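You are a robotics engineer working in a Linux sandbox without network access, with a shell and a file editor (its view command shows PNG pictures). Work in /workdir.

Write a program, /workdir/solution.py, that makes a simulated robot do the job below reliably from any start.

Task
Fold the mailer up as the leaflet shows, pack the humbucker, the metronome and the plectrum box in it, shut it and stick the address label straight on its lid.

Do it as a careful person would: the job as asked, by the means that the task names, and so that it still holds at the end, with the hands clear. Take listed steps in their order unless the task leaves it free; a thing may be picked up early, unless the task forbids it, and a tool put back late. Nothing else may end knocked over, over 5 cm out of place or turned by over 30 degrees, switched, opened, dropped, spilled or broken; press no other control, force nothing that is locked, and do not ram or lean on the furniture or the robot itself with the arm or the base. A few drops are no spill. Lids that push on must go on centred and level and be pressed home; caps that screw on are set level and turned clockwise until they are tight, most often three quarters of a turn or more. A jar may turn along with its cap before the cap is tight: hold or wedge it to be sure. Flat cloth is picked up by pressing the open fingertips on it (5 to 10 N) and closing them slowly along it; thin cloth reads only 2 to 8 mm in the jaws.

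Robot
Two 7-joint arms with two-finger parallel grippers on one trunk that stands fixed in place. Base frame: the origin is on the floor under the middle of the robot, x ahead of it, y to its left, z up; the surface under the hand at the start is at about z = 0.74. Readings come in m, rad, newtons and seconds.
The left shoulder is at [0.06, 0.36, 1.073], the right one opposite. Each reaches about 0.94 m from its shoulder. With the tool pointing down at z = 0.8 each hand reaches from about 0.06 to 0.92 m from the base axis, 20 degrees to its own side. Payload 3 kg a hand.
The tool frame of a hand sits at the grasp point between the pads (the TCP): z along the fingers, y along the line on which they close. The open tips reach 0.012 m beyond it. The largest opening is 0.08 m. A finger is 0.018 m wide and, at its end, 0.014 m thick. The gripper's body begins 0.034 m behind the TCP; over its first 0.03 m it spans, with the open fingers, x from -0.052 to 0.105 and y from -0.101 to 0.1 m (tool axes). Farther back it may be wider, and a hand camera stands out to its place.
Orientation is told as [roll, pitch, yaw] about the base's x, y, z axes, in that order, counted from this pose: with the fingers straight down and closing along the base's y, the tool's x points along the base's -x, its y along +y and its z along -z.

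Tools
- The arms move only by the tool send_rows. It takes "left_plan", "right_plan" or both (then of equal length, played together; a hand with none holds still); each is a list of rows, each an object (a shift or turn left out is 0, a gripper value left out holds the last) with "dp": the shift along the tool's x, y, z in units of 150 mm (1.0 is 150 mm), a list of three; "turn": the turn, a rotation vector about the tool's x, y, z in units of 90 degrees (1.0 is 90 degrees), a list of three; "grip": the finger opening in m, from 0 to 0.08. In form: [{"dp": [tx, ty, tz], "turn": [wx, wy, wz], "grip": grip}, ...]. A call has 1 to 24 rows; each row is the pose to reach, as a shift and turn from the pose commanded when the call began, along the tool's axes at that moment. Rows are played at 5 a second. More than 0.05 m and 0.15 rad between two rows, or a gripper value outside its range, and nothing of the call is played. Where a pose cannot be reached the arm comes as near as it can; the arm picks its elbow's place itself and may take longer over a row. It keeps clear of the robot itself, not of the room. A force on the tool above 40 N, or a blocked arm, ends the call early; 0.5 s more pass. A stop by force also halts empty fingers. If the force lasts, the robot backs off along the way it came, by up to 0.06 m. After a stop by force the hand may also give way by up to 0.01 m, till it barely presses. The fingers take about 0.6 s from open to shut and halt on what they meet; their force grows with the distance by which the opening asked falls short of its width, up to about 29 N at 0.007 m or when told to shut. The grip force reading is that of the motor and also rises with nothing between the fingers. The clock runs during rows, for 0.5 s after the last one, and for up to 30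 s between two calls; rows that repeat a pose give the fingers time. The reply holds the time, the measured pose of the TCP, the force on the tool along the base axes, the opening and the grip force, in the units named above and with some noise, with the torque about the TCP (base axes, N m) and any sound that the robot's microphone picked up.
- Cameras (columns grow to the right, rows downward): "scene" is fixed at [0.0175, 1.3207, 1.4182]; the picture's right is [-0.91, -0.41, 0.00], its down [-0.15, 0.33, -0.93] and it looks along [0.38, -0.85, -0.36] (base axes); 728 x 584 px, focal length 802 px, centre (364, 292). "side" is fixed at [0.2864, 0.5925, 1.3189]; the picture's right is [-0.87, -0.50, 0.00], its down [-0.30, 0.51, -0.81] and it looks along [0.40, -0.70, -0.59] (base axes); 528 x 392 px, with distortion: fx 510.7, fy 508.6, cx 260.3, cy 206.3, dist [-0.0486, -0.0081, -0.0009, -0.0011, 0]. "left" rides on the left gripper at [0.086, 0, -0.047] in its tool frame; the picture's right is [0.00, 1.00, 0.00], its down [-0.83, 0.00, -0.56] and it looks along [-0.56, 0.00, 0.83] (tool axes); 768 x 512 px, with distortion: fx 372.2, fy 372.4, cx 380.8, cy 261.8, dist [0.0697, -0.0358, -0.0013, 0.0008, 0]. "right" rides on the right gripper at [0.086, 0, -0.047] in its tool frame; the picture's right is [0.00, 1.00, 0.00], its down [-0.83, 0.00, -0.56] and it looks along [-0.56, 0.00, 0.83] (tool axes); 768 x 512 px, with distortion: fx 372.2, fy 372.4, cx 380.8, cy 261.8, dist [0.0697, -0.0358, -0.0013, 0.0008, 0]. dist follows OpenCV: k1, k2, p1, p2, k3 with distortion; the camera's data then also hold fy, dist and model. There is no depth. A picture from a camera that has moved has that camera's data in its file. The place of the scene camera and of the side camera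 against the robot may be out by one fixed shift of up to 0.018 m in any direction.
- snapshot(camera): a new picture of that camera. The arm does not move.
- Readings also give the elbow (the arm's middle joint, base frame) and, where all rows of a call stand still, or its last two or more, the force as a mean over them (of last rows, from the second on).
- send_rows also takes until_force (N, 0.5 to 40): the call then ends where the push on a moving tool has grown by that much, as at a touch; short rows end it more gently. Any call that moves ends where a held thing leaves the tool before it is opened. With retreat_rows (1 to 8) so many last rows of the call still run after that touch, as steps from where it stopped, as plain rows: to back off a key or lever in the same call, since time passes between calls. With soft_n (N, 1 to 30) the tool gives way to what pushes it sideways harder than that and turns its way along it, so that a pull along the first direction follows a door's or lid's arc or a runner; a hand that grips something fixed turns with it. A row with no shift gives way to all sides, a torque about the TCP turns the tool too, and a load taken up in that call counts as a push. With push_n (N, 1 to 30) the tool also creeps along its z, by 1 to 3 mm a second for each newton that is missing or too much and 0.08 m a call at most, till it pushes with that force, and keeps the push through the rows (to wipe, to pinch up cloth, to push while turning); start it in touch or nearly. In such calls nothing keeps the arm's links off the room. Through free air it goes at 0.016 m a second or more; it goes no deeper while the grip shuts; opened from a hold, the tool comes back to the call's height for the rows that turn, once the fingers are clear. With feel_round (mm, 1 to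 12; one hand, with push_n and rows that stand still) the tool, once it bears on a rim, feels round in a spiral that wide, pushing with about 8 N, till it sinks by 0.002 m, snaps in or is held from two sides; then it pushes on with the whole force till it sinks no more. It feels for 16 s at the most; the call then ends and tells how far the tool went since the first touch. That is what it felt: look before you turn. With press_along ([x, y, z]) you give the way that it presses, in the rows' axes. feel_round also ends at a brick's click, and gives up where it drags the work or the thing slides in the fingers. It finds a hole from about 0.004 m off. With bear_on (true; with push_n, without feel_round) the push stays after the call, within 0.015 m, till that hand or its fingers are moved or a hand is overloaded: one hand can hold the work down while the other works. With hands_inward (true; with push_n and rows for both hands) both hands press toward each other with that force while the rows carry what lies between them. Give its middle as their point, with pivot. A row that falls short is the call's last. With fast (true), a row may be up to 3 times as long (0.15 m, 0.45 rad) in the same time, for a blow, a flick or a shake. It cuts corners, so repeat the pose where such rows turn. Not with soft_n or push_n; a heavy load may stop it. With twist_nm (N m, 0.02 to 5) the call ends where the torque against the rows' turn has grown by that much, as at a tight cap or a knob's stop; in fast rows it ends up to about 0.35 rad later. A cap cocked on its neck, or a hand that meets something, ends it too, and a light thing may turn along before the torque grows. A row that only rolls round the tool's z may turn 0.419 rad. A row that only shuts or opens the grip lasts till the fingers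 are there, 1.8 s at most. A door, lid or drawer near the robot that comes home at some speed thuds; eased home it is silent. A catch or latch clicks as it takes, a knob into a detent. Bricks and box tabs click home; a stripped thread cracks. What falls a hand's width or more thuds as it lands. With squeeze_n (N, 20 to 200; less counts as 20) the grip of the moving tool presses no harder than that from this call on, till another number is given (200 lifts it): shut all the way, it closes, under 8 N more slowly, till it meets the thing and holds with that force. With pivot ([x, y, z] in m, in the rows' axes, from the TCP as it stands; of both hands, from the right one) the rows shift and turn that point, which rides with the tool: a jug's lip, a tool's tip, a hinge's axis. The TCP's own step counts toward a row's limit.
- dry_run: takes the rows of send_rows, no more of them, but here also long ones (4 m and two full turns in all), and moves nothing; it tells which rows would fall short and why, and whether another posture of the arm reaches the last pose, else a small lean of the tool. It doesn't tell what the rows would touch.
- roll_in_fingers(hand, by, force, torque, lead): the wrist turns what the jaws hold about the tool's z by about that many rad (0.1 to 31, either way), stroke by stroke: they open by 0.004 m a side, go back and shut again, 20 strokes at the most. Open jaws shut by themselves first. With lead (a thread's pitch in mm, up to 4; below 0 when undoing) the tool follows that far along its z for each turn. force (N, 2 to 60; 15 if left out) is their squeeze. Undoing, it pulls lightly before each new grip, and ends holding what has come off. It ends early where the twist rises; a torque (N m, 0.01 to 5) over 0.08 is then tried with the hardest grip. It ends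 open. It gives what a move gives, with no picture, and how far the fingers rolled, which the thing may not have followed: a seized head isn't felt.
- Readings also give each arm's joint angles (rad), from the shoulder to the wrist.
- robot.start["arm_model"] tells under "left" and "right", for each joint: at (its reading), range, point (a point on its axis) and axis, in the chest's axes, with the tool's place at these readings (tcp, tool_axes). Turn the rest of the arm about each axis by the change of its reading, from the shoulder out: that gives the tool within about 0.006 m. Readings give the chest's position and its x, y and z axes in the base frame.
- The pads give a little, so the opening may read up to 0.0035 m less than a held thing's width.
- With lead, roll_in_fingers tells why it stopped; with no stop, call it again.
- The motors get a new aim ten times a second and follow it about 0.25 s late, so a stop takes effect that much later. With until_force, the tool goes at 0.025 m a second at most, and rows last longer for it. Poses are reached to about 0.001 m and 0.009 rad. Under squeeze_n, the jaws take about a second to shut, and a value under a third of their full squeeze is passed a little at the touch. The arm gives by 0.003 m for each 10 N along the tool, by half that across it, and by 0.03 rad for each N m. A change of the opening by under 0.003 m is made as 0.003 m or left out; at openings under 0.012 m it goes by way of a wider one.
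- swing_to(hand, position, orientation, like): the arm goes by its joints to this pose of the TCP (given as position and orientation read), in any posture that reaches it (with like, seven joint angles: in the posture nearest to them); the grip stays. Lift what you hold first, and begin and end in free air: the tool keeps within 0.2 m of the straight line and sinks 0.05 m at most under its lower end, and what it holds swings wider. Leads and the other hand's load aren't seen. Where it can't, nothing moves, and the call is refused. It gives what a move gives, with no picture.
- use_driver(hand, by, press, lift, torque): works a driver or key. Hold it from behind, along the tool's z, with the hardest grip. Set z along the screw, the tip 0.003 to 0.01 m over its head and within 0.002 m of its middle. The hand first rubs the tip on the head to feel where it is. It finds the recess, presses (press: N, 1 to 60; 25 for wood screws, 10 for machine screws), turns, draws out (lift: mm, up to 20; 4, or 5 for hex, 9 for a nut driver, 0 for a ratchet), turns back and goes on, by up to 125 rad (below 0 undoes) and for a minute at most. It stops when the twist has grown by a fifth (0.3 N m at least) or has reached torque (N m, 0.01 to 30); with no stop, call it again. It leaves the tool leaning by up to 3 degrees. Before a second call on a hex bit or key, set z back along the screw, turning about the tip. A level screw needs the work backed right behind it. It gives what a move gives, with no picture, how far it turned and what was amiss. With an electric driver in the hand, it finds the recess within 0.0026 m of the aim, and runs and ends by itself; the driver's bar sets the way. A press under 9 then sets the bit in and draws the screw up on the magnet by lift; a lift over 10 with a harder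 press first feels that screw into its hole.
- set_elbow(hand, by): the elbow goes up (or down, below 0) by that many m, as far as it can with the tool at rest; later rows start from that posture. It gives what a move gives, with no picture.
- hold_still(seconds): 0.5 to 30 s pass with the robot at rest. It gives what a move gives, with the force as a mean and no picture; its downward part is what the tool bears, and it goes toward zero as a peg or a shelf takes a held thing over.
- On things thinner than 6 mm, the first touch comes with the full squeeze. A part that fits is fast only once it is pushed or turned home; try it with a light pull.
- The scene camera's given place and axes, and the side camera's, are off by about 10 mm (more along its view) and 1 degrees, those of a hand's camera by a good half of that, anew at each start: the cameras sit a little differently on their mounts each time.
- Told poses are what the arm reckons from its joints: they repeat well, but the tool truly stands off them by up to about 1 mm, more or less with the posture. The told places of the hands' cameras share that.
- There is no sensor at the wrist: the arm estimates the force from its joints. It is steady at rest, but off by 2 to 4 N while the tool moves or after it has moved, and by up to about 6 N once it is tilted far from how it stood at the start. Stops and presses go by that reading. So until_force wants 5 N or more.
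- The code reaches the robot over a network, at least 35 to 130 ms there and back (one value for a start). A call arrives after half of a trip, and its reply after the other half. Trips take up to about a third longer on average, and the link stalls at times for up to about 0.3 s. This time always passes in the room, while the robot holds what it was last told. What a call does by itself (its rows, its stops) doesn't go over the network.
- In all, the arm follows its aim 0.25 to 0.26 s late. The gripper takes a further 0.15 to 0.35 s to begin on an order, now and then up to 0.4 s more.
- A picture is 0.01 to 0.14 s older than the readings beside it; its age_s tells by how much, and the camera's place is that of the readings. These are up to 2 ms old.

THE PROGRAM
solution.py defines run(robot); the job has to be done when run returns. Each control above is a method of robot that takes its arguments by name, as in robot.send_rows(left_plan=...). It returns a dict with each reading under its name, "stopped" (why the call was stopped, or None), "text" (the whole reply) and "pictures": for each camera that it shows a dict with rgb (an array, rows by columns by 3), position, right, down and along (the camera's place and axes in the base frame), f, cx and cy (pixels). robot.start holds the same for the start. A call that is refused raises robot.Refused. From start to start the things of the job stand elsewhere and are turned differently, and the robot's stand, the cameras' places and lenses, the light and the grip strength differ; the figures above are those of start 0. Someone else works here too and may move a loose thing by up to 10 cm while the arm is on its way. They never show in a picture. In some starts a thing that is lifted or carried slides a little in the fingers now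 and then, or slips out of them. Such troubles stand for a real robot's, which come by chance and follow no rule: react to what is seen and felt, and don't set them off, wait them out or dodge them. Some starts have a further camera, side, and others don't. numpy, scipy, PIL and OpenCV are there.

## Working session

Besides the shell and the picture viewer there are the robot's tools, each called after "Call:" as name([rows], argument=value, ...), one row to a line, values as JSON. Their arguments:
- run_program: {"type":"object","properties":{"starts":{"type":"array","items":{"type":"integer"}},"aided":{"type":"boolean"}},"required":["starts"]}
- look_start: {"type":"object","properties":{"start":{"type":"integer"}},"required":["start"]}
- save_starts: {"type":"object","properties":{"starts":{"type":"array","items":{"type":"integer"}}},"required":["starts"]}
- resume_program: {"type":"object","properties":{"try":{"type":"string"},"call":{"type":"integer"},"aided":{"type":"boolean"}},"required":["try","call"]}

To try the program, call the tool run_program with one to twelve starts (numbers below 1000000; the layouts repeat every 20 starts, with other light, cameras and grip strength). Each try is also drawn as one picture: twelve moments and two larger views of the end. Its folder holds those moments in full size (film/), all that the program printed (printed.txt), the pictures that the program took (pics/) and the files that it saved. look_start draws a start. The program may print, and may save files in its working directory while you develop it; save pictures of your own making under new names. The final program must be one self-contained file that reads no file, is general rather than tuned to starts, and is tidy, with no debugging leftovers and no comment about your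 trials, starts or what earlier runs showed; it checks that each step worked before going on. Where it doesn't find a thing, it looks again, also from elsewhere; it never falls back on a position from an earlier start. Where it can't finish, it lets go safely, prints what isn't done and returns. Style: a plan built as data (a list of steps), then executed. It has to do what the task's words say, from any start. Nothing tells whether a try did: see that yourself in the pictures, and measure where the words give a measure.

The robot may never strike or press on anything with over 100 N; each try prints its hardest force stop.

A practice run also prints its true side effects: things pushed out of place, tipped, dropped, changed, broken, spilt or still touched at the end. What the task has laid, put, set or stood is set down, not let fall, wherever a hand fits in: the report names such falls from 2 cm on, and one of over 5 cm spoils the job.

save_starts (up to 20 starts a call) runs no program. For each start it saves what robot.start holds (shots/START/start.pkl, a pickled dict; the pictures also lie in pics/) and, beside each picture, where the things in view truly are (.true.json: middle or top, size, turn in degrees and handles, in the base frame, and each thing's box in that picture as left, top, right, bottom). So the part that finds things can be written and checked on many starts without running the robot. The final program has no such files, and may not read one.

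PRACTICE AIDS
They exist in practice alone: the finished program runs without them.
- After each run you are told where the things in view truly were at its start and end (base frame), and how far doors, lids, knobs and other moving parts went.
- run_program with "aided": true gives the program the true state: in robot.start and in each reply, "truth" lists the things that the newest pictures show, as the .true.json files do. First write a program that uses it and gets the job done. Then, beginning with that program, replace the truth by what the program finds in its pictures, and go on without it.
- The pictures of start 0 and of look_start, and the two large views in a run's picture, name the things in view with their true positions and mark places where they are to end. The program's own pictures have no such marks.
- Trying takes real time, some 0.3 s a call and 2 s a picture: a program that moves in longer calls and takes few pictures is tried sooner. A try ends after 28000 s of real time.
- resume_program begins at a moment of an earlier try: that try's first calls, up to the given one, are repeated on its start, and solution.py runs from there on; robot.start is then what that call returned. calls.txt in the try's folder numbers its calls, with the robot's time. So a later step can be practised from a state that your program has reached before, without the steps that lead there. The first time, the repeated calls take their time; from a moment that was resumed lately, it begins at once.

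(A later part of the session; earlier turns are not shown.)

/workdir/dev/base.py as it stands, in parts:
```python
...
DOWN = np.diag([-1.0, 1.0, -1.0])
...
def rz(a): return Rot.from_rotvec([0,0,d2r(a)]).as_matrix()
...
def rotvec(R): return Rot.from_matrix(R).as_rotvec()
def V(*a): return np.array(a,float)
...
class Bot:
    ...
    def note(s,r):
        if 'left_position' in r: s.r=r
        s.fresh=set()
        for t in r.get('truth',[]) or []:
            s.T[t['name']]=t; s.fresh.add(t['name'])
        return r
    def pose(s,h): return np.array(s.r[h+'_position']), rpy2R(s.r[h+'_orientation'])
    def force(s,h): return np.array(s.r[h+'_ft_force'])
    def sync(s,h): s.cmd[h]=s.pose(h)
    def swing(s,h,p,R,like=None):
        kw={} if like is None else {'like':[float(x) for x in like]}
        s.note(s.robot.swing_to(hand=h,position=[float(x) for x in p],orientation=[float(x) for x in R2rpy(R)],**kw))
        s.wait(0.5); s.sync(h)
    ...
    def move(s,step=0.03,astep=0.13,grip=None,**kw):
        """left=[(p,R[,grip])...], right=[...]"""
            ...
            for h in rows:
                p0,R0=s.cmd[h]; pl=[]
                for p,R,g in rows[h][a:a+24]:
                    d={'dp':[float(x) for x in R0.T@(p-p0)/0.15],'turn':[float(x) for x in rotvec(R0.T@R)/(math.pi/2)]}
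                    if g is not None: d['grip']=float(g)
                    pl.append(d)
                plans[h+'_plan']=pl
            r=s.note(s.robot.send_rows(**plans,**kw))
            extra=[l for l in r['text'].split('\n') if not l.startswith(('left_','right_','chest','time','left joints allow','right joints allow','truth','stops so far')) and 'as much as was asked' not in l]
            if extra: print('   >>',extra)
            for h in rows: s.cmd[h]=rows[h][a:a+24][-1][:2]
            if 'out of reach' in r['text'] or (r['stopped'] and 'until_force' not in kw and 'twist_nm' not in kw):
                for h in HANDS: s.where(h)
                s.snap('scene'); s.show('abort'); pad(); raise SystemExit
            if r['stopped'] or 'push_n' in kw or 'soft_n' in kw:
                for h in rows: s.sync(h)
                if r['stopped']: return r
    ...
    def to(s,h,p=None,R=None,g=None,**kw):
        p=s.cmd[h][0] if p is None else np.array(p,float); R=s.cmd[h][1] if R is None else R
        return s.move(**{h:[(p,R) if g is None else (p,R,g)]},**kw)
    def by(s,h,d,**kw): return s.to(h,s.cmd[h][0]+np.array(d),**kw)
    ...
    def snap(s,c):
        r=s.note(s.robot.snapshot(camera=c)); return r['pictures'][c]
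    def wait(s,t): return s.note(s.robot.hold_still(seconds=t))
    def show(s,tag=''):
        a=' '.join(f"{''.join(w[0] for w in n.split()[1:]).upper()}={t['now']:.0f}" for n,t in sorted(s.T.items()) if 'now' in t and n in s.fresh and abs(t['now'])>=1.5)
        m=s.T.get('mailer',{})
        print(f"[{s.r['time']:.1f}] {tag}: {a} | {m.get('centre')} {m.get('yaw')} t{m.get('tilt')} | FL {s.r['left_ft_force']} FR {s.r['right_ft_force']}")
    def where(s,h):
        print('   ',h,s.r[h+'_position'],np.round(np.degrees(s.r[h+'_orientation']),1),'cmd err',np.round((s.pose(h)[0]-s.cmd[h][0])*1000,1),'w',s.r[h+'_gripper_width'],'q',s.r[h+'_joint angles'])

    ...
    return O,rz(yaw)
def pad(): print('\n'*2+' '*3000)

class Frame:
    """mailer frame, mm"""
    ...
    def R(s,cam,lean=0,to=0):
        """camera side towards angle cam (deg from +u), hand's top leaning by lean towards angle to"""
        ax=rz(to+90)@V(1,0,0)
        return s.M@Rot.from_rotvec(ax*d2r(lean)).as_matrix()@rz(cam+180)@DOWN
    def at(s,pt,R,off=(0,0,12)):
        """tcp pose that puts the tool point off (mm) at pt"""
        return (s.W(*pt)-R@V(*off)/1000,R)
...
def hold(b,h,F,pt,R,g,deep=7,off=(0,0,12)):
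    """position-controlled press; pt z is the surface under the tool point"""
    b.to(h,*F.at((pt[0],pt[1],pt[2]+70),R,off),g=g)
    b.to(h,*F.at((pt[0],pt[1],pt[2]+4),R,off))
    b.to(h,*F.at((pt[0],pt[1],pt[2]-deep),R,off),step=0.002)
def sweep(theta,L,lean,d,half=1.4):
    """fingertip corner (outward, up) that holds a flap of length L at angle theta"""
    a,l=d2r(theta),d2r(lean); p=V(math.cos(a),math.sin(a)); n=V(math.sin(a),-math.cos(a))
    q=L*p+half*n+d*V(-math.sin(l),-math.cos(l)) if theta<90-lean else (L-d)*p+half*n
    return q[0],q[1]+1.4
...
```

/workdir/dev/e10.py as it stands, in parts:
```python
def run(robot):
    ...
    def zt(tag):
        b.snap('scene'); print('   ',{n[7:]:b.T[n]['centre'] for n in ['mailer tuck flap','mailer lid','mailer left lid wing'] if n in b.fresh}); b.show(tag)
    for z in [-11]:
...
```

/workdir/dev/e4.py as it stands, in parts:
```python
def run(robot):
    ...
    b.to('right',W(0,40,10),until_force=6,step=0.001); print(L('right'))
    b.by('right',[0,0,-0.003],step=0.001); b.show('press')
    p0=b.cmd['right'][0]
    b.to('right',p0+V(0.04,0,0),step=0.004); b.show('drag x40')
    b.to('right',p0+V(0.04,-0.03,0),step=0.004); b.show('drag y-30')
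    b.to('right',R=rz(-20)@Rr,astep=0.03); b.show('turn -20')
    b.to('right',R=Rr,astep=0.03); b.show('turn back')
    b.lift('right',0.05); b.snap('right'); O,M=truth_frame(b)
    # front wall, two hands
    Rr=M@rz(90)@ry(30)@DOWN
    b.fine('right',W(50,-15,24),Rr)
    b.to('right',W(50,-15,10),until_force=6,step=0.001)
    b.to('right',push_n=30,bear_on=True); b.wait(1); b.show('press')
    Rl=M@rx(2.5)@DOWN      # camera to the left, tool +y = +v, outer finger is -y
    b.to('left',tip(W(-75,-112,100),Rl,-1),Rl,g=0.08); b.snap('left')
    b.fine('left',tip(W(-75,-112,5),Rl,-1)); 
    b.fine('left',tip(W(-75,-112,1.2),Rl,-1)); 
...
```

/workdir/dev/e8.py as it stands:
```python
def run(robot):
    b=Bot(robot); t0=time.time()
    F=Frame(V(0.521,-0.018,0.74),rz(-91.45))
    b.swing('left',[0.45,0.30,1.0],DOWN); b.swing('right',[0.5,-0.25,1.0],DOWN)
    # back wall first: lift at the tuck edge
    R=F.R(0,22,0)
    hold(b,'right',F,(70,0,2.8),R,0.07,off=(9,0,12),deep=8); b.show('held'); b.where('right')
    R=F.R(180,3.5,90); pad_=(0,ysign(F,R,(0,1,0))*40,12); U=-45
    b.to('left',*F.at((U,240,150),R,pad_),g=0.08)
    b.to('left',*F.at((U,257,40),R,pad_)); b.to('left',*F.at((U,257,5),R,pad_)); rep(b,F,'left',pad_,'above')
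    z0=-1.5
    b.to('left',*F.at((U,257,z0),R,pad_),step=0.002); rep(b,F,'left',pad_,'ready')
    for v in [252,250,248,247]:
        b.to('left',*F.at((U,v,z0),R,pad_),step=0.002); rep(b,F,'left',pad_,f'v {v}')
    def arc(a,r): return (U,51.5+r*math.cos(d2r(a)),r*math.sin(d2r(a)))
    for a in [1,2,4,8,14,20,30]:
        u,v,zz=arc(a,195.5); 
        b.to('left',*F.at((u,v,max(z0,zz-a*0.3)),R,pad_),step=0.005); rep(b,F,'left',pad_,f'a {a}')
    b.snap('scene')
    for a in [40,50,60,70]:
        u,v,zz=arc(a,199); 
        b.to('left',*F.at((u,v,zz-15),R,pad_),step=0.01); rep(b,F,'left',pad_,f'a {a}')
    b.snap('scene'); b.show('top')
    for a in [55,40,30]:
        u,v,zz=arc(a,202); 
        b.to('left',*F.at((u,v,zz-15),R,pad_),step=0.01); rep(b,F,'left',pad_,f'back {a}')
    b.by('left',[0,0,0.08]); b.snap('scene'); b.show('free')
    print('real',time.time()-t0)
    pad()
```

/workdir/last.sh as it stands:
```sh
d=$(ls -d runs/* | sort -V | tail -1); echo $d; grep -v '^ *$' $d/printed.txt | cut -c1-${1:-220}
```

```bash
cd /workdir && cat dev/camutil.py; python3 - <<'E'
import sys; sys.path.insert(0,'dev')
import json,numpy as np,cv2
def load(p):
    return cv2.imread(p+'.png'), json.load(open(p+'.json'))
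ims=[]
for s in (0,11,15,6):
    im,c=load(f'shots/{s}/pics/000_scene')
    P=np.array(c['position']);r=np.array(c['right']);d=np.array(c['down']);a=np.array(c['along'])
    im=np.clip(im.astype(float)**0.6*9.2,0,255).astype(np.uint8)
    def pr(X):
        q=np.array(X)-P; return (int(c['cx']+c['f']*(q@r)/(q@a)),int(c['cy']+c['f']*(q@d)/(q@a)))
    for x in (0.1,0.15,0.2,0.25):
        cv2.line(im,pr([x,0.5,0.74]),pr([x,-0.5,0.74]),(0,255,255),1)
    ims.append(im)
cv2.imwrite('v/a.png',np.vstack([np.hstack(ims[:2]),np.hstack(ims[2:])]))
E
```

```text
import json,numpy as np,cv2
def load(path):
    c=json.load(open(path[:-4]+'.json'))
    for k in ['position','right','down','along']: c[k]=np.array(c[k])
    c['rgb']=cv2.imread(path)[:,:,::-1].copy()
    return c
def project(c,P):
    d=np.asarray(P,float)-c['position']
    z=d@c['along'];x=d@c['right']/z;y=d@c['down']/z
    if 'dist' in c:
        k1,k2,p1,p2,k3=c['dist'];r2=x*x+y*y
        g=1+k1*r2+k2*r2*r2+k3*r2**3
        x,y=x*g+2*p1*x*y+p2*(r2+2*x*x),y*g+p1*(r2+2*y*y)+2*p2*x*y
    return np.stack([c['f']*x+c['cx'],c.get('fy',c['f'])*y+c['cy']],-1)
def rect(c,o,ex,ey,xr,yr,res):
    xs=np.arange(xr[0],xr[1],res);ys=np.arange(yr[1],yr[0],-res)
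    X,Y=np.meshgrid(xs,ys)
    P=np.array(o)+X[...,None]*ex+Y[...,None]*ey
    uv=project(c,P).astype(np.float32)
    return cv2.remap(c['rgb'],uv[...,0],uv[...,1],cv2.INTER_CUBIC)
```

View /workdir/v/a.png

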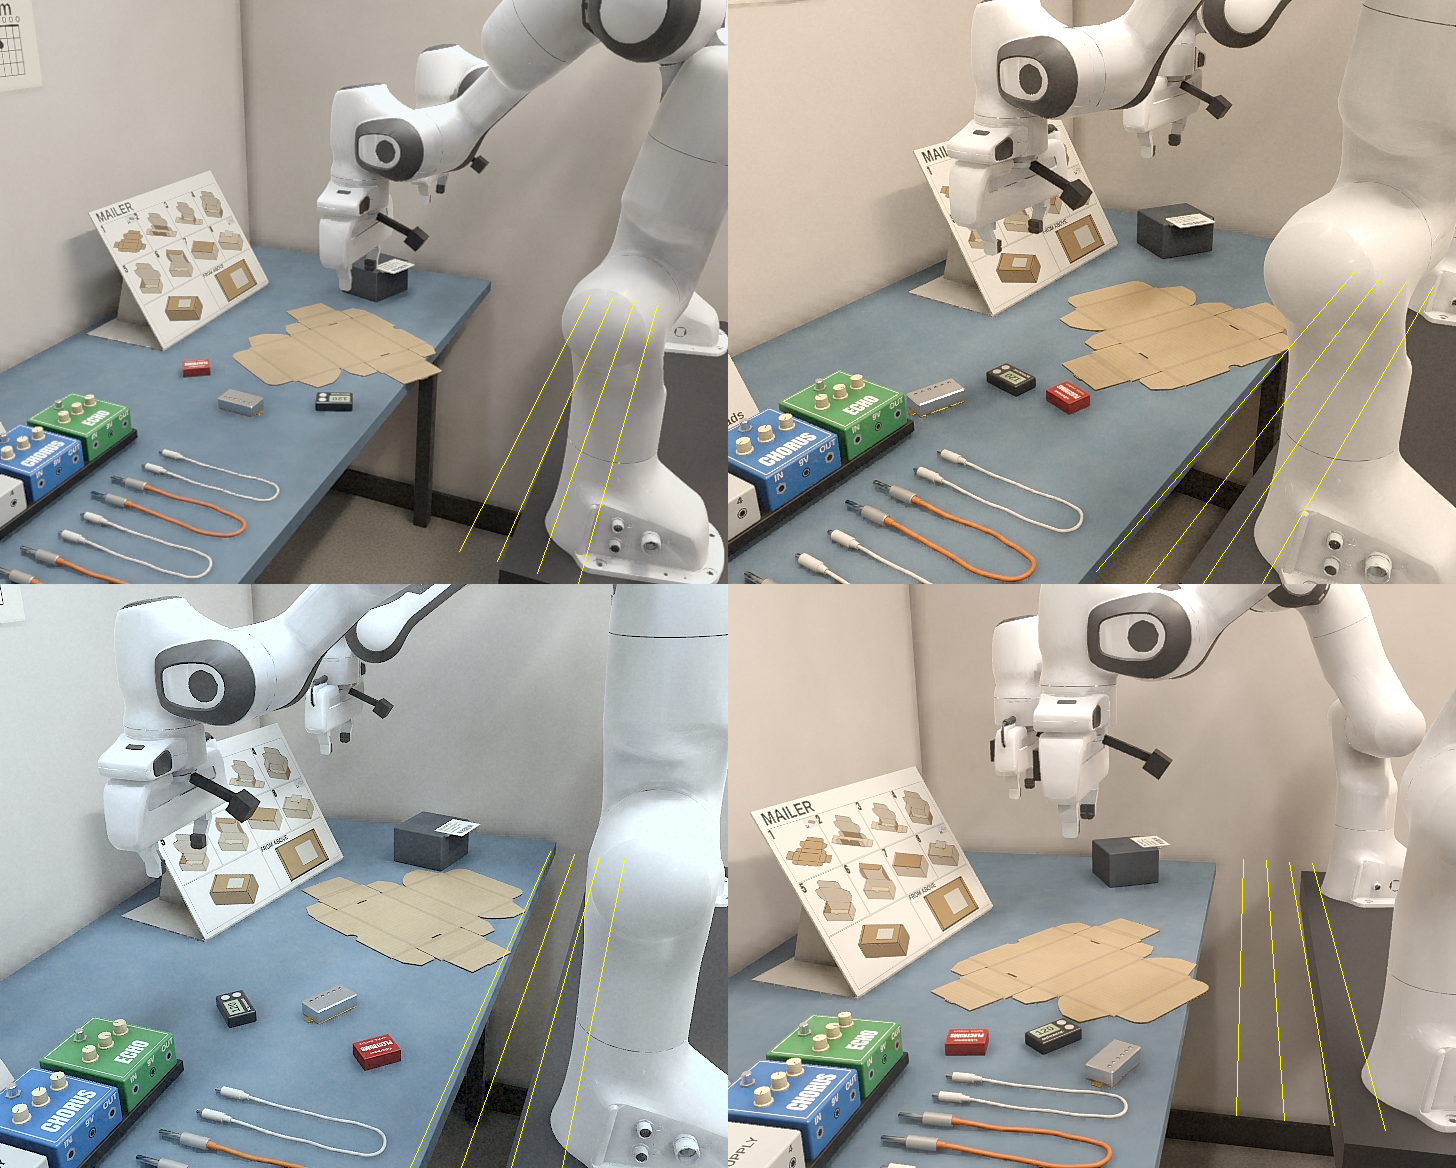

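```bash
cd /workdir && cat >> dev/base.py <<'E'
def dry(b,**paths):
    plans={}
    for h,pl in paths.items():
        p0,R0=b.cmd[h]
        plans[h+'_plan']=[{'dp':[float(x) for x in R0.T@(p-p0)/0.15],'turn':[float(x) for x in rotvec(R0.T@R)/(math.pi/2)]} for p,R in pl]
    try: r=b.robot.dry_run(**plans)
    except b.robot.Refused as e: return 'REFUSED '+str(e)
    return r['text']
def run(robot):
    try: run_(robot)
    except SystemExit: pass
    pad()
E
cat > dev/e13.py <<'E'
def run_(robot):
    b=Bot(robot); t0=time.time()
    b.swing('left',[0.5,0.25,0.95],DOWN); b.swing('right',[0.5,-0.25,0.95],DOWN)
    F=Frame(V(0.5,0.0,0.74),rz(-90))
    for (A,B,dv,dz) in [((-90,0,0),(-90,0,0),0,0),((0,0,0),(-90,0,0),0,0),((-90,0,0),(180,0,0),0,0),((0,0,0),(180,0,0),0,0),((0,20,0),(180,20,180),0,0),((0,20,0),(-90,0,0),0,0),
                        ((-90,0,0),(-90,0,0),50,0),((-90,0,0),(-90,0,0),100,0),((-90,0,0),(-90,0,0),-100,0),((-90,0,0),(-90,0,0),150,0),((-90,0,0),(-90,0,0),0,100),((0,20,0),(-90,0,0),80,0),((0,20,0),(-90,0,0),30,30),((-90,20,0),(-90,20,180),0,0)]:
        RA,RB=F.R(*A),F.R(*B); a=F.at((75,0,60),RA)
        L=[F.at((u,dv,60+dz),RB) for u in range(-200,76,12)]
        t=dry(b,left=L,right=[a]*len(L))
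        print(A,B,dv,dz,'\n    ',t[:600].replace('\n',' | '))
    print('real',time.time()-t0)
E
cat dev/base.py dev/e13.py > solution.py
```

```text
(no output)
```

Call:
run_program(starts=[1], aided=true)

```text
start 1: the program ran to its end; ended at 5 s after 18 calls; force stops 0; side effects: none; picture: runs/019_start1/film.png
truly, at the start (base frame, m): mailer middle [0.521, -0.018, 0.741], turned -91.0 degrees; humbucker middle [0.586, 0.333, 0.75], turned 125.0 degrees; mailer inside top [0.525, -0.018, 0.743], turned -91.0 degrees; metronome middle [0.635, 0.217, 0.749], turned 26.0 degrees; plectrum box middle [0.737, 0.342, 0.749], turned 141.0 degrees; address label middle [0.647, -0.33, 0.816], turned -109.0 degrees; power lead middle [0.575, 0.472, 0.742]; power plug middle [0.687, 0.451, 0.745], turned 90.0 degrees; power plug middle [0.687, 0.493, 0.745], turned 90.0 degrees; patch lead middle [0.573, 0.558, 0.743]; patch plug middle [0.694, 0.537, 0.746], turned 90.0 degrees; mailer right back ear middle [0.594, -0.137, 0.741], turned to 0.0 degrees (shut 90.0, open 0.0); mailer right wall top middle [0.517, -0.172, 0.741], turned to 0.0 degrees (shut 90.0, open 0.0); mailer right inner wall middle [0.516, -0.201, 0.741], turned to 0.0 degrees (shut 90.0, open 0.0); mailer right lid wing middle [0.673, -0.128, 0.741], turned to 0.0 degrees (shut 90.0, open 0.0); patch plug middle [0.694, 0.579, 0.746], turned 90.0 degrees
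truly, at the end (base frame, m): mailer middle [0.521, -0.018, 0.741], turned -91.0 degrees; humbucker middle [0.586, 0.333, 0.75], turned 125.0 degrees; mailer inside top [0.525, -0.018, 0.743], turned -91.0 degrees; metronome middle [0.635, 0.217, 0.749], turned 26.0 degrees; plectrum box middle [0.737, 0.342, 0.749], turned 141.0 degrees; address label middle [0.647, -0.33, 0.816], turned -109.0 degrees; mailer right inner wall middle [0.516, -0.201, 0.741], turned to 0.0 degrees (shut 90.0, open 0.0); mailer right wall top middle [0.517, -0.172, 0.741], turned to 0.0 degrees (shut 90.0, open 0.0); mailer left inner wall middle [0.526, 0.166, 0.741], turned to 0.0 degrees (shut 90.0, open 0.0); mailer right outer wall middle [0.518, -0.143, 0.741], turned to -0.0 degrees (shut 90.0, open 0.0); mailer left wall top middle [0.525, 0.137, 0.741], turned to 0.0 degrees (shut 90.0, open 0.0); mailer right front ear middle [0.441, -0.133, 0.741], turned to -0.0 degrees (shut 90.0, open 0.0); mailer left outer wall middle [0.524, 0.107, 0.741], turned to -0.0 degrees (shut 90.0, open 0.0); mailer right back ear middle [0.594, -0.137, 0.741], turned to 0.0 degrees (shut 90.0, open 0.0); mailer left front ear middle [0.447, 0.102, 0.741], turned to -0.0 degrees (shut 90.0, open 0.0); mailer left back ear middle [0.601, 0.098, 0.741], turned to 0.0 degrees (shut 90.0, open 0.0)
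truly, parts that move: mailer right back ear turns from 90 (shut) to 0 (open) degrees: 0 at the start, 0 to 0 on the way, 0 at the end; mailer right wall top turns from 90 (shut) to 0 (open) degrees: 0 at the start, 0 to 0 on the way, 0 at the end; mailer right inner wall turns from 90 (shut) to 0 (open) degrees: 0 at the start, 0 to 0 on the way, 0 at the end; mailer right lid wing turns from 90 (shut) to 0 (open) degrees: 0 at the start, 0 to 0 on the way, 0 at the end; mailer left inner wall turns from 90 (shut) to 0 (open) degrees: 0 at the start, 0 to 0 on the way, 0 at the end; mailer left wall top turns from 90 (shut) to 0 (open) degrees: 0 at the start, 0 to 0 on the way, 0 at the end; mailer left outer wall turns from 90 (shut) to 0 (open) degrees: -0 at the start, -0 to -0 on the way, -0 at the end; mailer left front ear turns from 90 (shut) to 0 (open) degrees: -0 at the start, -0 to -0 on the way, -0 at the end
```

```bash
cd /workdir && ./last.sh 640
```

```text
runs/019_start1
(-90, 0, 0) (-90, 0, 0) 0 0 
     left hand would fall short: row 17, 18, 19, 20, 21, 22, 23 (row 17: the arm would meet the other arm; short by 0.011 m and 0.0 rad; another posture of the arm reaches the last pose)
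(0, 0, 0) (-90, 0, 0) 0 0 
     left hand would fall short: row 16, 17, 18, 19, 20, 21, 22, 23 (row 16: the arm would meet the other arm; short by 0.006 m and 0.0 rad; another posture of the arm reaches the last pose)
(-90, 0, 0) (180, 0, 0) 0 0 
     left hand would fall short: row 16, 17, 18, 19, 20, 21, 22, 23 (row 16: the arm would meet the other arm; short by 0.009 m and 0.0 rad; another posture of the arm reaches the last pose)
(0, 0, 0) (180, 0, 0) 0 0 
     left hand would fall short: row 17, 18, 19, 20, 21, 22, 23 (row 17: the arm would meet the other arm; short by 0.011 m and 0.0 rad; another posture of the arm reaches the last pose)
(0, 20, 0) (180, 20, 180) 0 0 
     every row is in reach
(0, 20, 0) (-90, 0, 0) 0 0 
     left hand would fall short: row 20, 21, 22, 23 (row 20: the arm would meet the other arm; short by 0.012 m and 0.0 rad; another posture of the arm reaches the last pose)
(-90, 0, 0) (-90, 0, 0) 50 0 
     left hand would fall short: row 18, 19, 20, 21, 22, 23 (row 18: the arm would meet the other arm; short by 0.012 m and 0.0 rad; another posture of the arm reaches the last pose)
(-90, 0, 0) (-90, 0, 0) 100 0 
     left hand would fall short: row 21, 22, 23 (row 21: the arm would meet the other arm; short by 0.011 m and 0.0 rad; another posture of the arm reaches the last pose)
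(-90, 0, 0) (-90, 0, 0) -100 0 
     left hand would fall short: row 16, 17, 18, 19, 20, 21, 22, 23 (row 16: the arm would meet the other arm; short by 0.011 m and 0.0 rad; another posture of the arm reaches the last pose)
(-90, 0, 0) (-90, 0, 0) 150 0 
     left hand would fall short: row 21, 22, 23 (row 21: joint 1 at its end (1 is at the shoulder); short by 0.011 m and 0.0 rad; another posture of the arm reaches the last pose)
(-90, 0, 0) (-90, 0, 0) 0 100 
     left hand would fall short: row 12, 13, 14, 15, 16, 17, 18, 19, 20, 21, 22, 23 (row 12: the arm would meet the other arm; short by 0.009 m and 0.0 rad; another posture of the arm reaches the last pose)
(0, 20, 0) (-90, 0, 0) 80 0 
     left hand would fall short: row 23 (row 23: the arm would meet the other arm; short by 0.008 m and 0.0 rad; another posture of the arm reaches the last pose)
(0, 20, 0) (-90, 0, 0) 30 30 
     left hand would fall short: row 19, 20, 21, 22, 23 (row 19: the arm would meet the other arm; short by 0.012 m and 0.0 rad; another posture of the arm reaches the last pose)
(-90, 20, 0) (-90, 20, 180) 0 0 
     every row is in reach
real 21.144798040390015
```

```bash
mkdir -p /workdir/sim && cd /workdir && cat > sim/lsim.py <<'E'
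"""rough local replica: floating hands + creased blank"""
import math, numpy as np, mujoco, cv2
from scipy.spatial.transform import Rotation as Rot
DOWN=np.diag([-1.,1.,-1.]); T=2.8; H=T/2
def arcpts(c,r,a0,a1,n=5,ry=None): return [(c[0]+r*math.cos(math.radians(a)),c[1]+(ry or r)*math.sin(math.radians(a))) for a in np.linspace(a0,a1,n)]
def rectp(u0,u1,v0,v1): return [(u0,v0),(u1,v0),(u1,v1),(u0,v1)]
def panels():
    P=[('base',None,None,None,[rectp(-89.4,89.4,-51.5,51.5)]+[p for s in(1,-1) for p in (rectp(s*89.4,s*98.3,11,51.5),rectp(s*89.4,s*98.3,-51.5,-11),rectp(s*94.1,s*98.3,-11,11))],0)]
    P.append(('front wall','base',(0,-51.5),(-1,0),[rectp(-95,-11,-104.5,-51.5),rectp(11,95,-104.5,-51.5),rectp(-11,11,-94,-51.5)],190))
    P.append(('back wall','base',(0,51.5),(1,0),[rectp(-95,95,51.5,104.4)],190))
    P.append(('lid','back wall',(0,104.4),(1,0),[rectp(-87,87,104.4,204.1)],174))
    P.append(('tuck flap','lid',(0,204.1),(1,0),[[(-82,204.1),(82,204.1)]+arcpts((60,228.3),22,0,90)+arcpts((-60,228.3),22,90,180)],164))
    for s,n in((-1,'left'),(1,'right')):
        ear=[(95,55),(138,55),(142.2,59),(142.2,86.9),(117.5,101.3),(95,102.6)]
        P.append((n+' front ear','front wall',(s*95,-70),(0,-s),[[(s*u,-v) for u,v in ear]],48))
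        P.append((n+' back ear','back wall',(s*95,70),(0,-s),[[(s*u,v) for u,v in ear]],48))
        P.append((n+' outer wall','base',(s*98.3,0),(0,-s),[rectp(s*98.3,s*151.1,-52.8,52.8)],105))
        P.append((n+' wall top',n+' outer wall',(s*151.1,0),(0,-s),[rectp(s*151.1,s*158,-49.5,49.5)],100))
        P.append((n+' inner wall',n+' wall top',(s*158,0),(0,-s),[[(s*158,-49.5),(s*209,-46.2),(s*209,46.2),(s*158,49.5)],rectp(s*209,s*212,-10,10)],100))
        wing=WING
        P.append((n+' lid wing','lid',(s*87,150),(0,-s),[[(s*u,v) for u,v in wing]],91))
    return P
WING=arcpts((87,149.6),43.1,-90,0,6)+[(130,182.2),(126,190),(115,195),(87,197.5)]
def mesh(name,pts): return f'<mesh name="{name}" vertex="'+' '.join(f'{c/1000:.6f}' for p in pts for c in p)+'"/>'
def box(x0,x1,y0,y1,z0,z1): return [(x,y,z) for x in(x0,x1) for y in(y0,y1) for z in(z0,z1)]
def cyl(r,z0,z1,n=12): return [(r*math.cos(a),r*math.sin(a),z) for a in np.linspace(0,2*math.pi,n,endpoint=False) for z in(z0,z1)]
def cam_cube():
    a=np.array([-.56,0,.83]); d=np.array([-.83,0,-.56]); c=np.array([86,0,-47.])-a*14
    return [tuple(c+a*i*14+d*j*13+np.array([0,k*13,0])) for i in(-1,1) for j in(-1,1) for k in(-1,1)]
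HAND={'body':box(-27,27,-101,101,-40,-34)+box(-32,32,-101,101,-75,-45)+box(-32,32,-88,88,-100,-75),'box':box(-52,-30,-20,20,-125,-50),'cam':cam_cube(),
      'rod':box(25,35,-6,6,-110,-98)+box(85,95,-6,6,-68,-56),'wrist':cyl(47,-300,-104)}
def finger(s): return {'tip':box(-9,9,0,s*14,-6,12),'root':box(-9,9,s*1,s*14,-7,-6)+box(-10.5,10.5,s*1,s*25,-36,-24)}
ITEMS={'humbucker':((84,38,21),.15),'metronome':((64,40,18),.04),'plectrum box':((50,38,18),.02)}
def build(edge,items,feeder):
    A=[];P=panels(); kids={}
    for p in P: kids.setdefault(p[1],[]).append(p)
    def body(p):
        n,par,pv,ax,polys,L=p; x=f'<body name="{n}" pos="0 0 0">'
        x+='<freejoint name="mailer"/>' if par is None else f'<joint name="{n}" pos="{pv[0]/1000} {pv[1]/1000} {H/1000}" axis="{ax[0]} {ax[1]} 0" range="-0.02 3.12" damping="{L*1.2e-5}" armature="{L*3e-7}" stiffness="1" solreflimit="0.004 1"/>'
        for i,q in enumerate(polys):
            A.append(mesh(f'{n}{i}',[(u,v,z) for u,v in q for z in(0,T)])); x+=f'<geom name="{n}#{i}" type="mesh" mesh="{n}{i}" density="170"/>'
        return x+''.join(body(k) for k in kids.get(n,[]))+'</body>'
    W=body(P[0]); act=''; eq=''; ex=''
    for k,v in HAND.items(): A.append(mesh('h'+k,v))
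    for s in(1,-1):
        for k,v in finger(s).items(): A.append(mesh(f'f{k}{s}',v))
    for h in('left','right'):
        W+=f'<body name="{h}_m" mocap="true"/><body name="{h}" gravcomp="1"><freejoint name="{h}"/><inertial pos="0 0 0" mass="3" diaginertia=".03 .03 .03"/>'
        for k in HAND: W+=f'<geom name="{h}:{k}" type="mesh" mesh="h{k}"/>'
        for s in(1,-1):
            W+=f'<body name="{h}_f{s}" gravcomp="1"><inertial pos="0 0 0" mass=".2" diaginertia="1e-4 1e-4 1e-4"/><joint name="{h}_f{s}" type="slide" axis="0 {s} 0" range="0 .04" damping="60" armature="1"/>'
            for k in('tip','root'): W+=f'<geom name="{h}:{k}{s}" type="mesh" mesh="f{k}{s}" condim="4"/>'
            W+='</body>'; act+=f'<position name="{h}_f{s}" joint="{h}_f{s}" kp="8000" forcerange="-29 29"/>'
        W+='</body>'
        eq+=f'<joint joint1="{h}_f1" joint2="{h}_f-1" solref="0.003 1"/><weld body1="{h}_m" body2="{h}" solref="-120 -60" solimp=".9 .9 .001" torquescale="1" relpose="0 0 0 1 0 0 0"/>'
        ex+=f'<exclude body1="{h}_f1" body2="{h}_f-1"/>'
    for n,(x,y,yaw) in items.items():
        sz,m=ITEMS[n]; A.append(mesh(n,box(-sz[0]/2,sz[0]/2,-sz[1]/2,sz[1]/2,-sz[2]/2,sz[2]/2)))
        W+=f'<body name="{n}" pos="{x} {y} {0.74+sz[2]/2000}" euler="0 0 {math.radians(yaw)}"><freejoint name="{n}"/><geom name="{n}" type="mesh" mesh="{n}" mass="{m}"/></body>'
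    W+=f'<geom name="table" type="box" pos="{edge+.35} 0 .72" size=".35 .9 .02"/><geom name="pedestal" type="box" pos="-.1 0 .6" size=".265 .5 .14"/>'
    if feeder: W+=f'<geom name="feeder" type="box" pos="{feeder[0]} {feeder[1]} .7775" size=".06 .059 .0375" euler="0 0 {math.radians(feeder[2])}"/>'
    return f'''<mujoco><compiler angle="radian"/><option timestep="0.001" integrator="implicitfast" cone="elliptic" impratio="5"><flag multiccd="enable"/></option>
<default><geom friction="0.48 0.004 0.0001" solref="0.003 1" solimp="0.97 0.995 0.001"/></default><asset>{"".join(A)}</asset><worldbody>{W}</worldbody><actuator>{act}</actuator><equality>{eq}</equality><contact>{ex}</contact></mujoco>'''
class Robot:
    class Refused(Exception): pass
    def __init__(s,pose=(0.53,0,-90),edge=0.41,items={},feeder=None,rest={},watch=True):
        s.m=m=mujoco.MjModel.from_xml_string(build(edge,items,feeder)); s.d=d=mujoco.MjData(m)
        s.P=panels(); s.names=[p[0] for p in s.P[1:]]; s.L=np.array([p[5] for p in s.P[1:]])/1000
        s.j=np.array([m.joint(n).id for n in s.names]); s.q=m.jnt_qposadr[s.j]
        s.rest=np.array([float(rest.get(n,0)) for n in s.names]); s.peak=np.where(s.rest>0,s.rest/0.58+6.5,0)
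        d.qpos[s.q]=np.radians(s.rest)
        a=m.joint('mailer').qposadr[0]; d.qpos[a:a+7]=[pose[0],pose[1],0.74,*Rot.from_euler('z',pose[2],degrees=True).as_quat(scalar_first=True)]
        s.cmd={}; s.g={'left':.08,'right':.08}; s.gnow=dict(s.g); s.hits={}; s.shots=[]; s.watch=watch; s.F={h:np.zeros(3) for h in s.g}; s.calls=0
        for h,y in(('left',.3),('right',-.3)): s.teleport(h,np.array([.5,y,1.05]),DOWN); [d.qpos.__setitem__(m.joint(f'{h}_f{k}').qposadr[0],.04) for k in(1,-1)]
        s.gn=[m.geom(i).name for i in range(m.ngeom)]
        s.run(0.3); s.start=s.reply()
    def teleport(s,h,p,R):
        a=s.m.joint(h).qposadr[0]; s.d.qpos[a:a+7]=[*p,*Rot.from_matrix(R).as_quat(scalar_first=True)]; s.aim(h,p,R); s.cmd[h]=(p,R)
    def aim(s,h,p,R):
        i=s.m.body(h+'_m').mocapid[0]; s.d.mocap_pos[i]=p; s.d.mocap_quat[i]=Rot.from_matrix(R).as_quat(scalar_first=True)
    def crease(s,dt):
        th=np.degrees(s.d.qpos[s.q]); s.peak=np.maximum(s.peak,th)
        s.rest=np.maximum(s.rest,0.52*(th-6.5))
        tgt=0.66*(th-6.5); s.rest+=np.maximum(tgt-s.rest,0)*dt/20
        s.rest=np.minimum(s.rest,th+0.48*(s.peak-6.5)+6.5)
        back=np.maximum(0.48*(s.peak-6.5)+6.5,10); My=s.L*(1.0+0.004*s.peak)
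        s.m.jnt_stiffness[s.j]=My/np.radians(back); s.m.qpos_spring[s.q]=np.radians(s.rest)
    def tick(s):
        m,d=s.m,s.d; s.crease(0.01)
        for h in s.g:
            s.gnow[h]+=np.clip(s.g[h]-s.gnow[h],-.0013,.0013)
            for k in(1,-1): d.ctrl[m.actuator(f'{h}_f{k}').id]=s.gnow[h]/2-(0.004 if s.gnow[h]<1e-6 else 0)
        mujoco.mj_step(m,d,10); s.n=getattr(s,'n',0)+1
        if s.n%3: return
        f=np.zeros(6); F={h:np.zeros(3) for h in s.g}
        for i,c in enumerate(d.contact):
            a,b=s.gn[c.geom1],s.gn[c.geom2]
            if ':' not in a and ':' not in b: continue
            mujoco.mj_contactForce(m,d,i,f); w=c.frame.reshape(3,3).T@f[:3]
            if ':' in a: F[a.split(':')[0]]-=w
            if ':' in b: F[b.split(':')[0]]+=w
            k=tuple(sorted((a.split('#')[0],b.split('#')[0])))
            if f[0]>0.02: s.hits[k]=max(s.hits.get(k,0),f[0])
        s.F=F
    def run(s,t):
        for _ in range(round(t/0.01)): s.tick()
    def pose(s,h): b=s.d.body(h); return b.xpos.copy(),b.xmat.reshape(3,3).copy()
    def truth(s):
        p,R=s.pose('base'); out=[{'name':'mailer','centre':[round(float(x),4) for x in p+R@[0,0,.0014]],'yaw':round(math.degrees(math.atan2(R[1,0],R[0,0])),1),'tilt':round(math.degrees(math.acos(min(1,R[2,2]))))}]
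        for n,q in zip(s.names,s.q): out.append({'name':'mailer '+n,'now':math.degrees(s.d.qpos[q]),'centre':list(s.d.body(n).xipos.round(4))})
        for n in ITEMS:
            if n in s.gn: p,R=s.pose(n); out.append({'name':n,'centre':list(p),'yaw':math.degrees(math.atan2(R[1,0],R[0,0]))})
        return out
    def reply(s,stopped=None):
        r={'stopped':stopped,'text':stopped or '','time':s.d.time,'truth':s.truth(),'pictures':{'scene':None,'left':None,'right':None}}
        for h in s.g:
            p,R=s.pose(h); r[h+'_position']=[round(float(x),4) for x in p]; r[h+'_orientation']=list(Rot.from_matrix(R@DOWN).as_euler('xyz'))
            r[h+'_ft_force']=[round(float(x),1) for x in s.F[h]]; r[h+'_gripper_width']=round(float(sum(s.d.joint(f'{h}_f{k}').qpos[0] for k in(1,-1))),4); r[h+'_joint angles']=[0]*7
        if s.watch:
            odd={k:round(v,1) for k,v in s.hits.items() if any(':' in x and x.split(':')[1][:3] not in('tip','roo') for x in k) or all(':' in x for x in k)}
            if odd: print('   !! t=%.1f'%s.d.time,odd)
        s.last=s.hits; s.hits={}
        return r
    def glide(s,tg,t,until=None,F0=None):
        n=max(1,round(t/0.01)); c0=dict(s.cmd); w={h:Rot.from_matrix(c0[h][1].T@tg[h][1]).as_rotvec() for h in tg}
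        for i in range(1,n+1):
            for h in tg:
                s.cmd[h]=(c0[h][0]+(tg[h][0]-c0[h][0])*i/n,c0[h][1]@Rot.from_rotvec(w[h]*i/n).as_matrix()); s.aim(h,*s.cmd[h])
            s.tick()
            for h in tg:
                if until and np.linalg.norm(s.F[h]-F0[h])>until: return 'the force on the tool changed by as much as was asked'
            for h in s.g:
                if np.linalg.norm(s.F[h])>40: s.cmd[h]=s.pose(h); s.aim(h,*s.cmd[h]); return f'{h} force passed its limit {s.F[h]}'
    def send_rows(s,left_plan=None,right_plan=None,until_force=None,**kw):
        plans={h:p for h,p in(('left',left_plan),('right',right_plan)) if p}; c0=dict(s.cmd); st=None; F0=dict(s.F)
        for i in range(len(next(iter(plans.values())))):
            tg={}; t=0.2
            for h,p in plans.items():
                r=p[i]; tg[h]=(c0[h][0]+c0[h][1]@np.array(r.get('dp',[0,0,0]))*.15,c0[h][1]@Rot.from_rotvec(np.array(r.get('turn',[0,0,0]))*math.pi/2).as_matrix())
                dist=np.linalg.norm(tg[h][0]-s.cmd[h][0])
                if until_force: t=max(t,dist/0.025)
                if 'grip' in r:
                    if dist<1e-6: t=max(t,abs(r['grip']-s.gnow[h])/.13+.1)
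                    s.g[h]=r['grip']
            st=s.glide(tg,t,until_force,F0)
            if st: break
        s.run(0.25); return s.reply(st)
    def swing_to(s,hand,position,orientation,like=None):
        s.glide({hand:(np.array(position),Rot.from_euler('xyz',orientation).as_matrix()@DOWN)},1.0); s.run(.2); return s.reply()
    def hold_still(s,seconds):
        s.run(min(seconds,0.5)); rest=seconds-0.5
        while rest>0: s.crease(min(rest,2)); s.run(0.03); rest-=2
        return s.reply()
    def snapshot(s,camera=None): return s.reply()
    def dry_run(s,**k): return {'text':'every row is in reach'}
    def save(s):
        st=np.zeros(mujoco.mj_stateSize(s.m,mujoco.mjtState.mjSTATE_INTEGRATION)); mujoco.mj_getState(s.m,s.d,st,mujoco.mjtState.mjSTATE_INTEGRATION)
        return st,s.rest.copy(),s.peak.copy(),dict(s.cmd),dict(s.g),dict(s.gnow)
    def load(s,x):
        mujoco.mj_setState(s.m,s.d,x[0],mujoco.mjtState.mjSTATE_INTEGRATION); s.rest,s.peak,s.cmd,s.g,s.gnow=x[1].copy(),x[2].copy(),dict(x[3]),dict(x[4]),dict(x[5]); s.run(.03); s.start=s.reply()
    def gap(s,a,b):
        """least distance (mm) between geoms whose names start with any of a and any of b"""
        best=(200,'','')
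        for i,x in enumerate(s.gn):
            if x.startswith(a):
                for j,y in enumerate(s.gn):
                    if y.startswith(b) and i!=j:
                        t=mujoco.mj_geomDistance(s.m,s.d,i,j,.2,None)*1000
                        if t<best[0]: best=(round(t,1),x,y)
        return best
    def draw(s,tag='',views=((-70,25),(-90,0),(-90,89.9)),size=300,span=.36,at=None):
        m,d=s.m,s.d; c=s.pose('base')[0]+[0,0,.05] if at is None else np.array(at); ims=[]
        if not hasattr(s,'tris'):
            s.tris={}
            for g in range(m.ngeom):
                k=m.geom_dataid[g]
                if k>=0: s.tris[g]=m.mesh_vert[m.mesh_vertadr[k]:][:m.mesh_vertnum[k]][m.mesh_face[m.mesh_faceadr[k]:][:m.mesh_facenum[k]]]
        for az,el in views:
            a,e=math.radians(az-90),math.radians(el); f=np.array([math.cos(a)*math.cos(e),math.sin(a)*math.cos(e),math.sin(e)]); r=np.cross([0,0,1],f); r/=np.linalg.norm(r); B=np.array([r,np.cross(r,f),f])
            im=np.full((size,size,3),235,np.uint8); zb=np.full((size,size),-9.); wire=[]
            for g,t in s.tris.items():
                n=s.gn[g]; w=((t@d.geom_xmat[g].reshape(3,3).T+d.geom_xpos[g])-c)@B.T; p=w[...,:2]/span*size+size/2
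                if ':' in n and n.split(':')[1] in('wrist','body','box','rod','cam'): wire.append((cv2.convexHull(p.reshape(-1,2).astype(np.int32)),(200,0,0) if n[0]=='l' else(0,0,200))); continue
                col=np.array((220,90,60) if n.startswith('left:') else(60,60,220) if ':' in n else(80,160,80) if n in ITEMS else(90,200,230) if 'ear' in n or 'wing' in n else(110,160,205))
                for q,z in zip(p,w):
                    N=np.cross(z[1]-z[0],z[2]-z[0]); N/=np.linalg.norm(N)+1e-15
                    if N[2]>-1e-3: continue
                    x0,y0=np.clip(q.min(0).astype(int),0,size); x1,y1=np.clip(q.max(0).astype(int)+2,0,size)
                    if x1<=x0 or y1<=y0: continue
                    k=np.zeros((y1-y0,x1-x0),np.uint8); cv2.fillConvexPoly(k,np.round((q-[x0,y0])*16).astype(np.int32),1,shift=4)
                    Y,X=np.mgrid[y0:y1,x0:x1]; Z=np.clip(z[0,2]-(N[0]*(X-q[0,0])+N[1]*(Y-q[0,1]))*span/size/N[2],z[:,2].min(),z[:,2].max())
                    k=(k>0)&(Z>zb[y0:y1,x0:x1]); zb[y0:y1,x0:x1][k]=Z[k]; im[y0:y1,x0:x1][k]=col*(.55+.45*abs(N@[.35,.45,.82]))
            for hpts,col in wire: cv2.polylines(im,[hpts],True,col,1)
            ims.append(im)
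        im=np.vstack(ims); cv2.putText(im,tag,(3,14),0,.45,(0,0,0),1); s.shots.append(im)
    def sheet(s,path='/workdir/v/a.png',cols=6):
        sh=s.shots+[np.full_like(s.shots[0],255)]*(-len(s.shots)%min(cols,len(s.shots))); cols=min(cols,len(sh))
        cv2.imwrite(path,np.vstack([np.hstack(sh[i:i+cols]) for i in range(0,len(sh),cols)])); s.shots=[]
E
cat > sim/t0.py <<'E'
import sys,time; sys.path.insert(0,'/workdir/sim'); import lsim
exec(open('/workdir/dev/base.py').read())
r=lsim.Robot((0.53,0,-90),edge=0.45); b=Bot(r); F=Frame(V(.53,0,.74),rz(-90)); t0=time.time()
Rr=F.R(-90,30,90)
hold(b,'right',F,(60,-15,2.8),Rr,0.07,off=(-9,0,12),deep=10); b.show('held'); b.where('right')
R=F.R(-90,30,-90); off=(-9,0,12)
def fw(a,lean,R,u=-65):
    s,z=sweep(a,53,lean,13); return F.at((u,-51.5-s,z),R,off)
b.to('left',*F.at((-200,-130,90),R,off),g=0)
b.to('left',*F.at((-65,-125,-14),R,off)); b.to('left',*fw(-8,30,R)); r.draw('a')
b.move(left=[fw(a,30,R) for a in np.linspace(0,80,12)]); b.show('fw 80'); r.draw('b')
b.move(left=[fw(a,30,R) for a in np.linspace(65,20,5)]); b.by('left',[-0.02,0.08,0.06]); b.show('fw off'); r.draw('c')
print(time.time()-t0); r.sheet()
E
python3 sim/t0.py
```

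```text
   >> ['']
   >> ['']
   >> ['right force passed its limit [-0.4927 -1.8686 42.1914]']
    left [0.5, 0.3, 1.05] [-0.  0.  0.] cmd err [0. 0. 0.] w 0.08 q [0, 0, 0, 0, 0, 0, 0]
    right [0.5132, -0.0605, 0.7577] [-0.  29.9 -0. ] cmd err [-0.  -0.5 10. ] w 0.07 q [0, 0, 0, 0, 0, 0, 0]
[5.0] abort:  | [0.53, 0.0, 0.7414] -90.0 t0 | FL [0.0, 0.0, 0.0] FR [0.0, 0.0, 0.0]


                                                                                                                                                                                                                                                                                                                                                                                                                                                                                                                                                                                                                                                                                                                                                                                                                                                                                                                                                                                                                                                                                                                                                                                                                                                                                                                                                                                                                                                                                                                                                                                                                                                                                                                                                                                                                                                                                                                                                                                                                                                                                                   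                                                                                                                                                                                                                                                                                                                                                                                                                                                                                                                                                                                                                                                                                                                                                                                                                                                                                                                                                                                                                     
```

View /workdir/v/a.png

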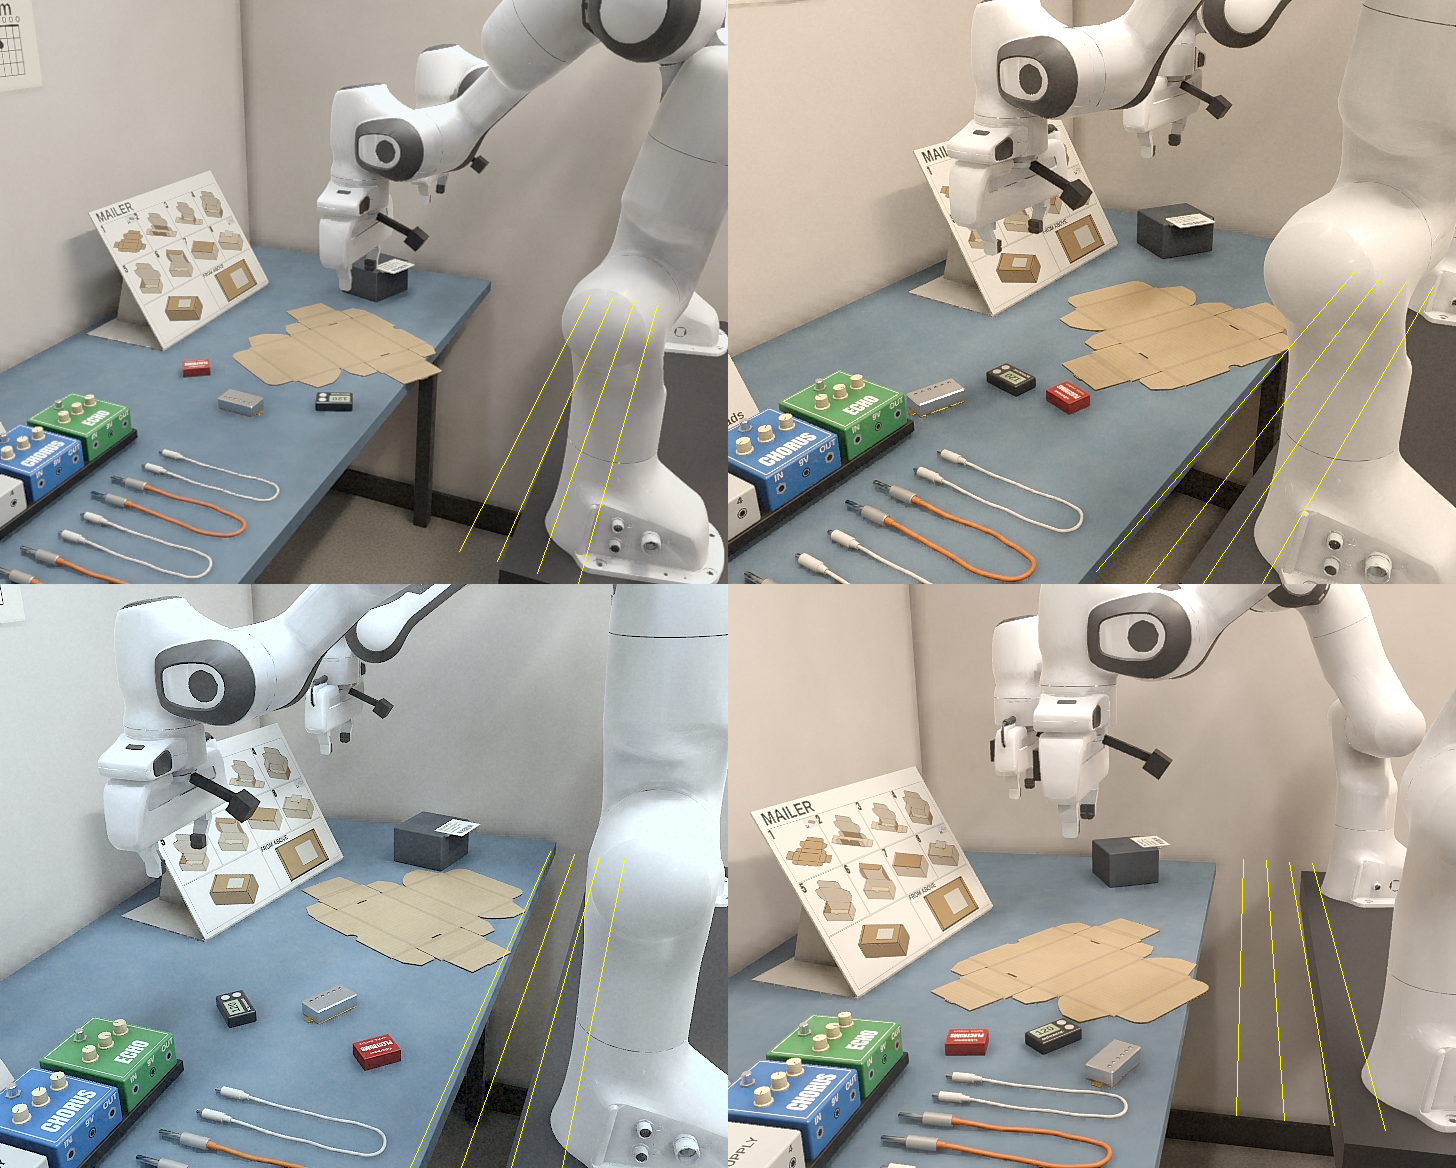

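```bash
cd /workdir && sed -i 's/solref="-120 -60"/solref="-85 -12"/' sim/lsim.py && sed -i "s/if not l.startswith(('left_'/if l and not l.startswith(('left_'/" dev/base.py && sed -i "s/^def pad(): print/def pad():\n    if 'lsim' not in globals(): print/" dev/base.py && python3 sim/t0.py
```

```text
[5.3] held:  | [0.53, 0.0, 0.7414] -90.0 t0 | FL [0.0, 0.0, 0.0] FR [-0.2, 0.1, 28.7]
    right [0.5131, -0.06, 0.7576] [-0.  29.5 -0. ] cmd err [-0.1  0.   9.9] w 0.07 q [0, 0, 0, 0, 0, 0, 0]
[11.8] fw 80: FW=75 | [0.531, -0.0001, 0.7414] -90.5 t0 | FL [-6.1, 1.1, -0.9] FR [0.9, 0.3, 28.7]
[14.1] fw off: FW=36 | [0.531, -0.0001, 0.7415] -90.5 t0 | FL [0.0, 0.0, 0.0] FR [2.2, 0.7, 19.8]
6.8552093505859375
```

```bash
cd /workdir && cat dev/geomfit.py | head -60; ls runs/00[2-4]*/pics runs/012*/pics | grep png | tr '\n' ' '
```

```text
import json,glob,numpy as np,collections
D=collections.defaultdict(list)
for s in range(20):
    T={}
    for f in glob.glob(f'shots/{s}/pics/*.true.json'):
        for t in json.load(open(f))['things']: T.setdefault(t['name'],t)
    m=T['mailer'];c=np.array(m['centre']);a=np.radians(m['yaw'])
    R=np.array([[np.cos(a),np.sin(a),0],[-np.sin(a),np.cos(a),0],[0,0,1]])
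    for n,t in T.items():
        if 'moves' in t:
            h=t.get('handles',[t['centre']])[0]
            D[n].append(np.r_[R@(np.array(t['pivot'])-c),R@(np.array(t['centre'])-c),R@(np.array(h)-c),R@np.array(t['axis'])/1000])
        if n=='mailer inside': D[n].append(np.r_[R@(np.array(t['top'])-c),[0]*9])
np.set_printoptions(precision=1,suppress=True,linewidth=200)
for n in sorted(D): print(f'{n:26s}',len(D[n]),np.mean(D[n],0)*1000)
000_left.png 000_right.png 000_scene.png 000_side.png 003_right.png 006_right.png 008_right.png 011_right.png 000_left.png 000_right.png 000_scene.png 000_side.png 003_right.png 005_right.png 008_right.png 010_right.png 012_right.png 015_right.png 020_left.png 021_scene.png 022_side.png 024_left.png 025_scene.png 026_side.png 028_left.png 029_right.png 000_left.png 000_right.png 000_scene.png 000_side.png 006_right.png 013_left.png 025_side.png 032_scene.png 000_left.png 000_right.png 000_scene.png 000_side.png 012_left.png 042_left.png 043_scene.png 
```

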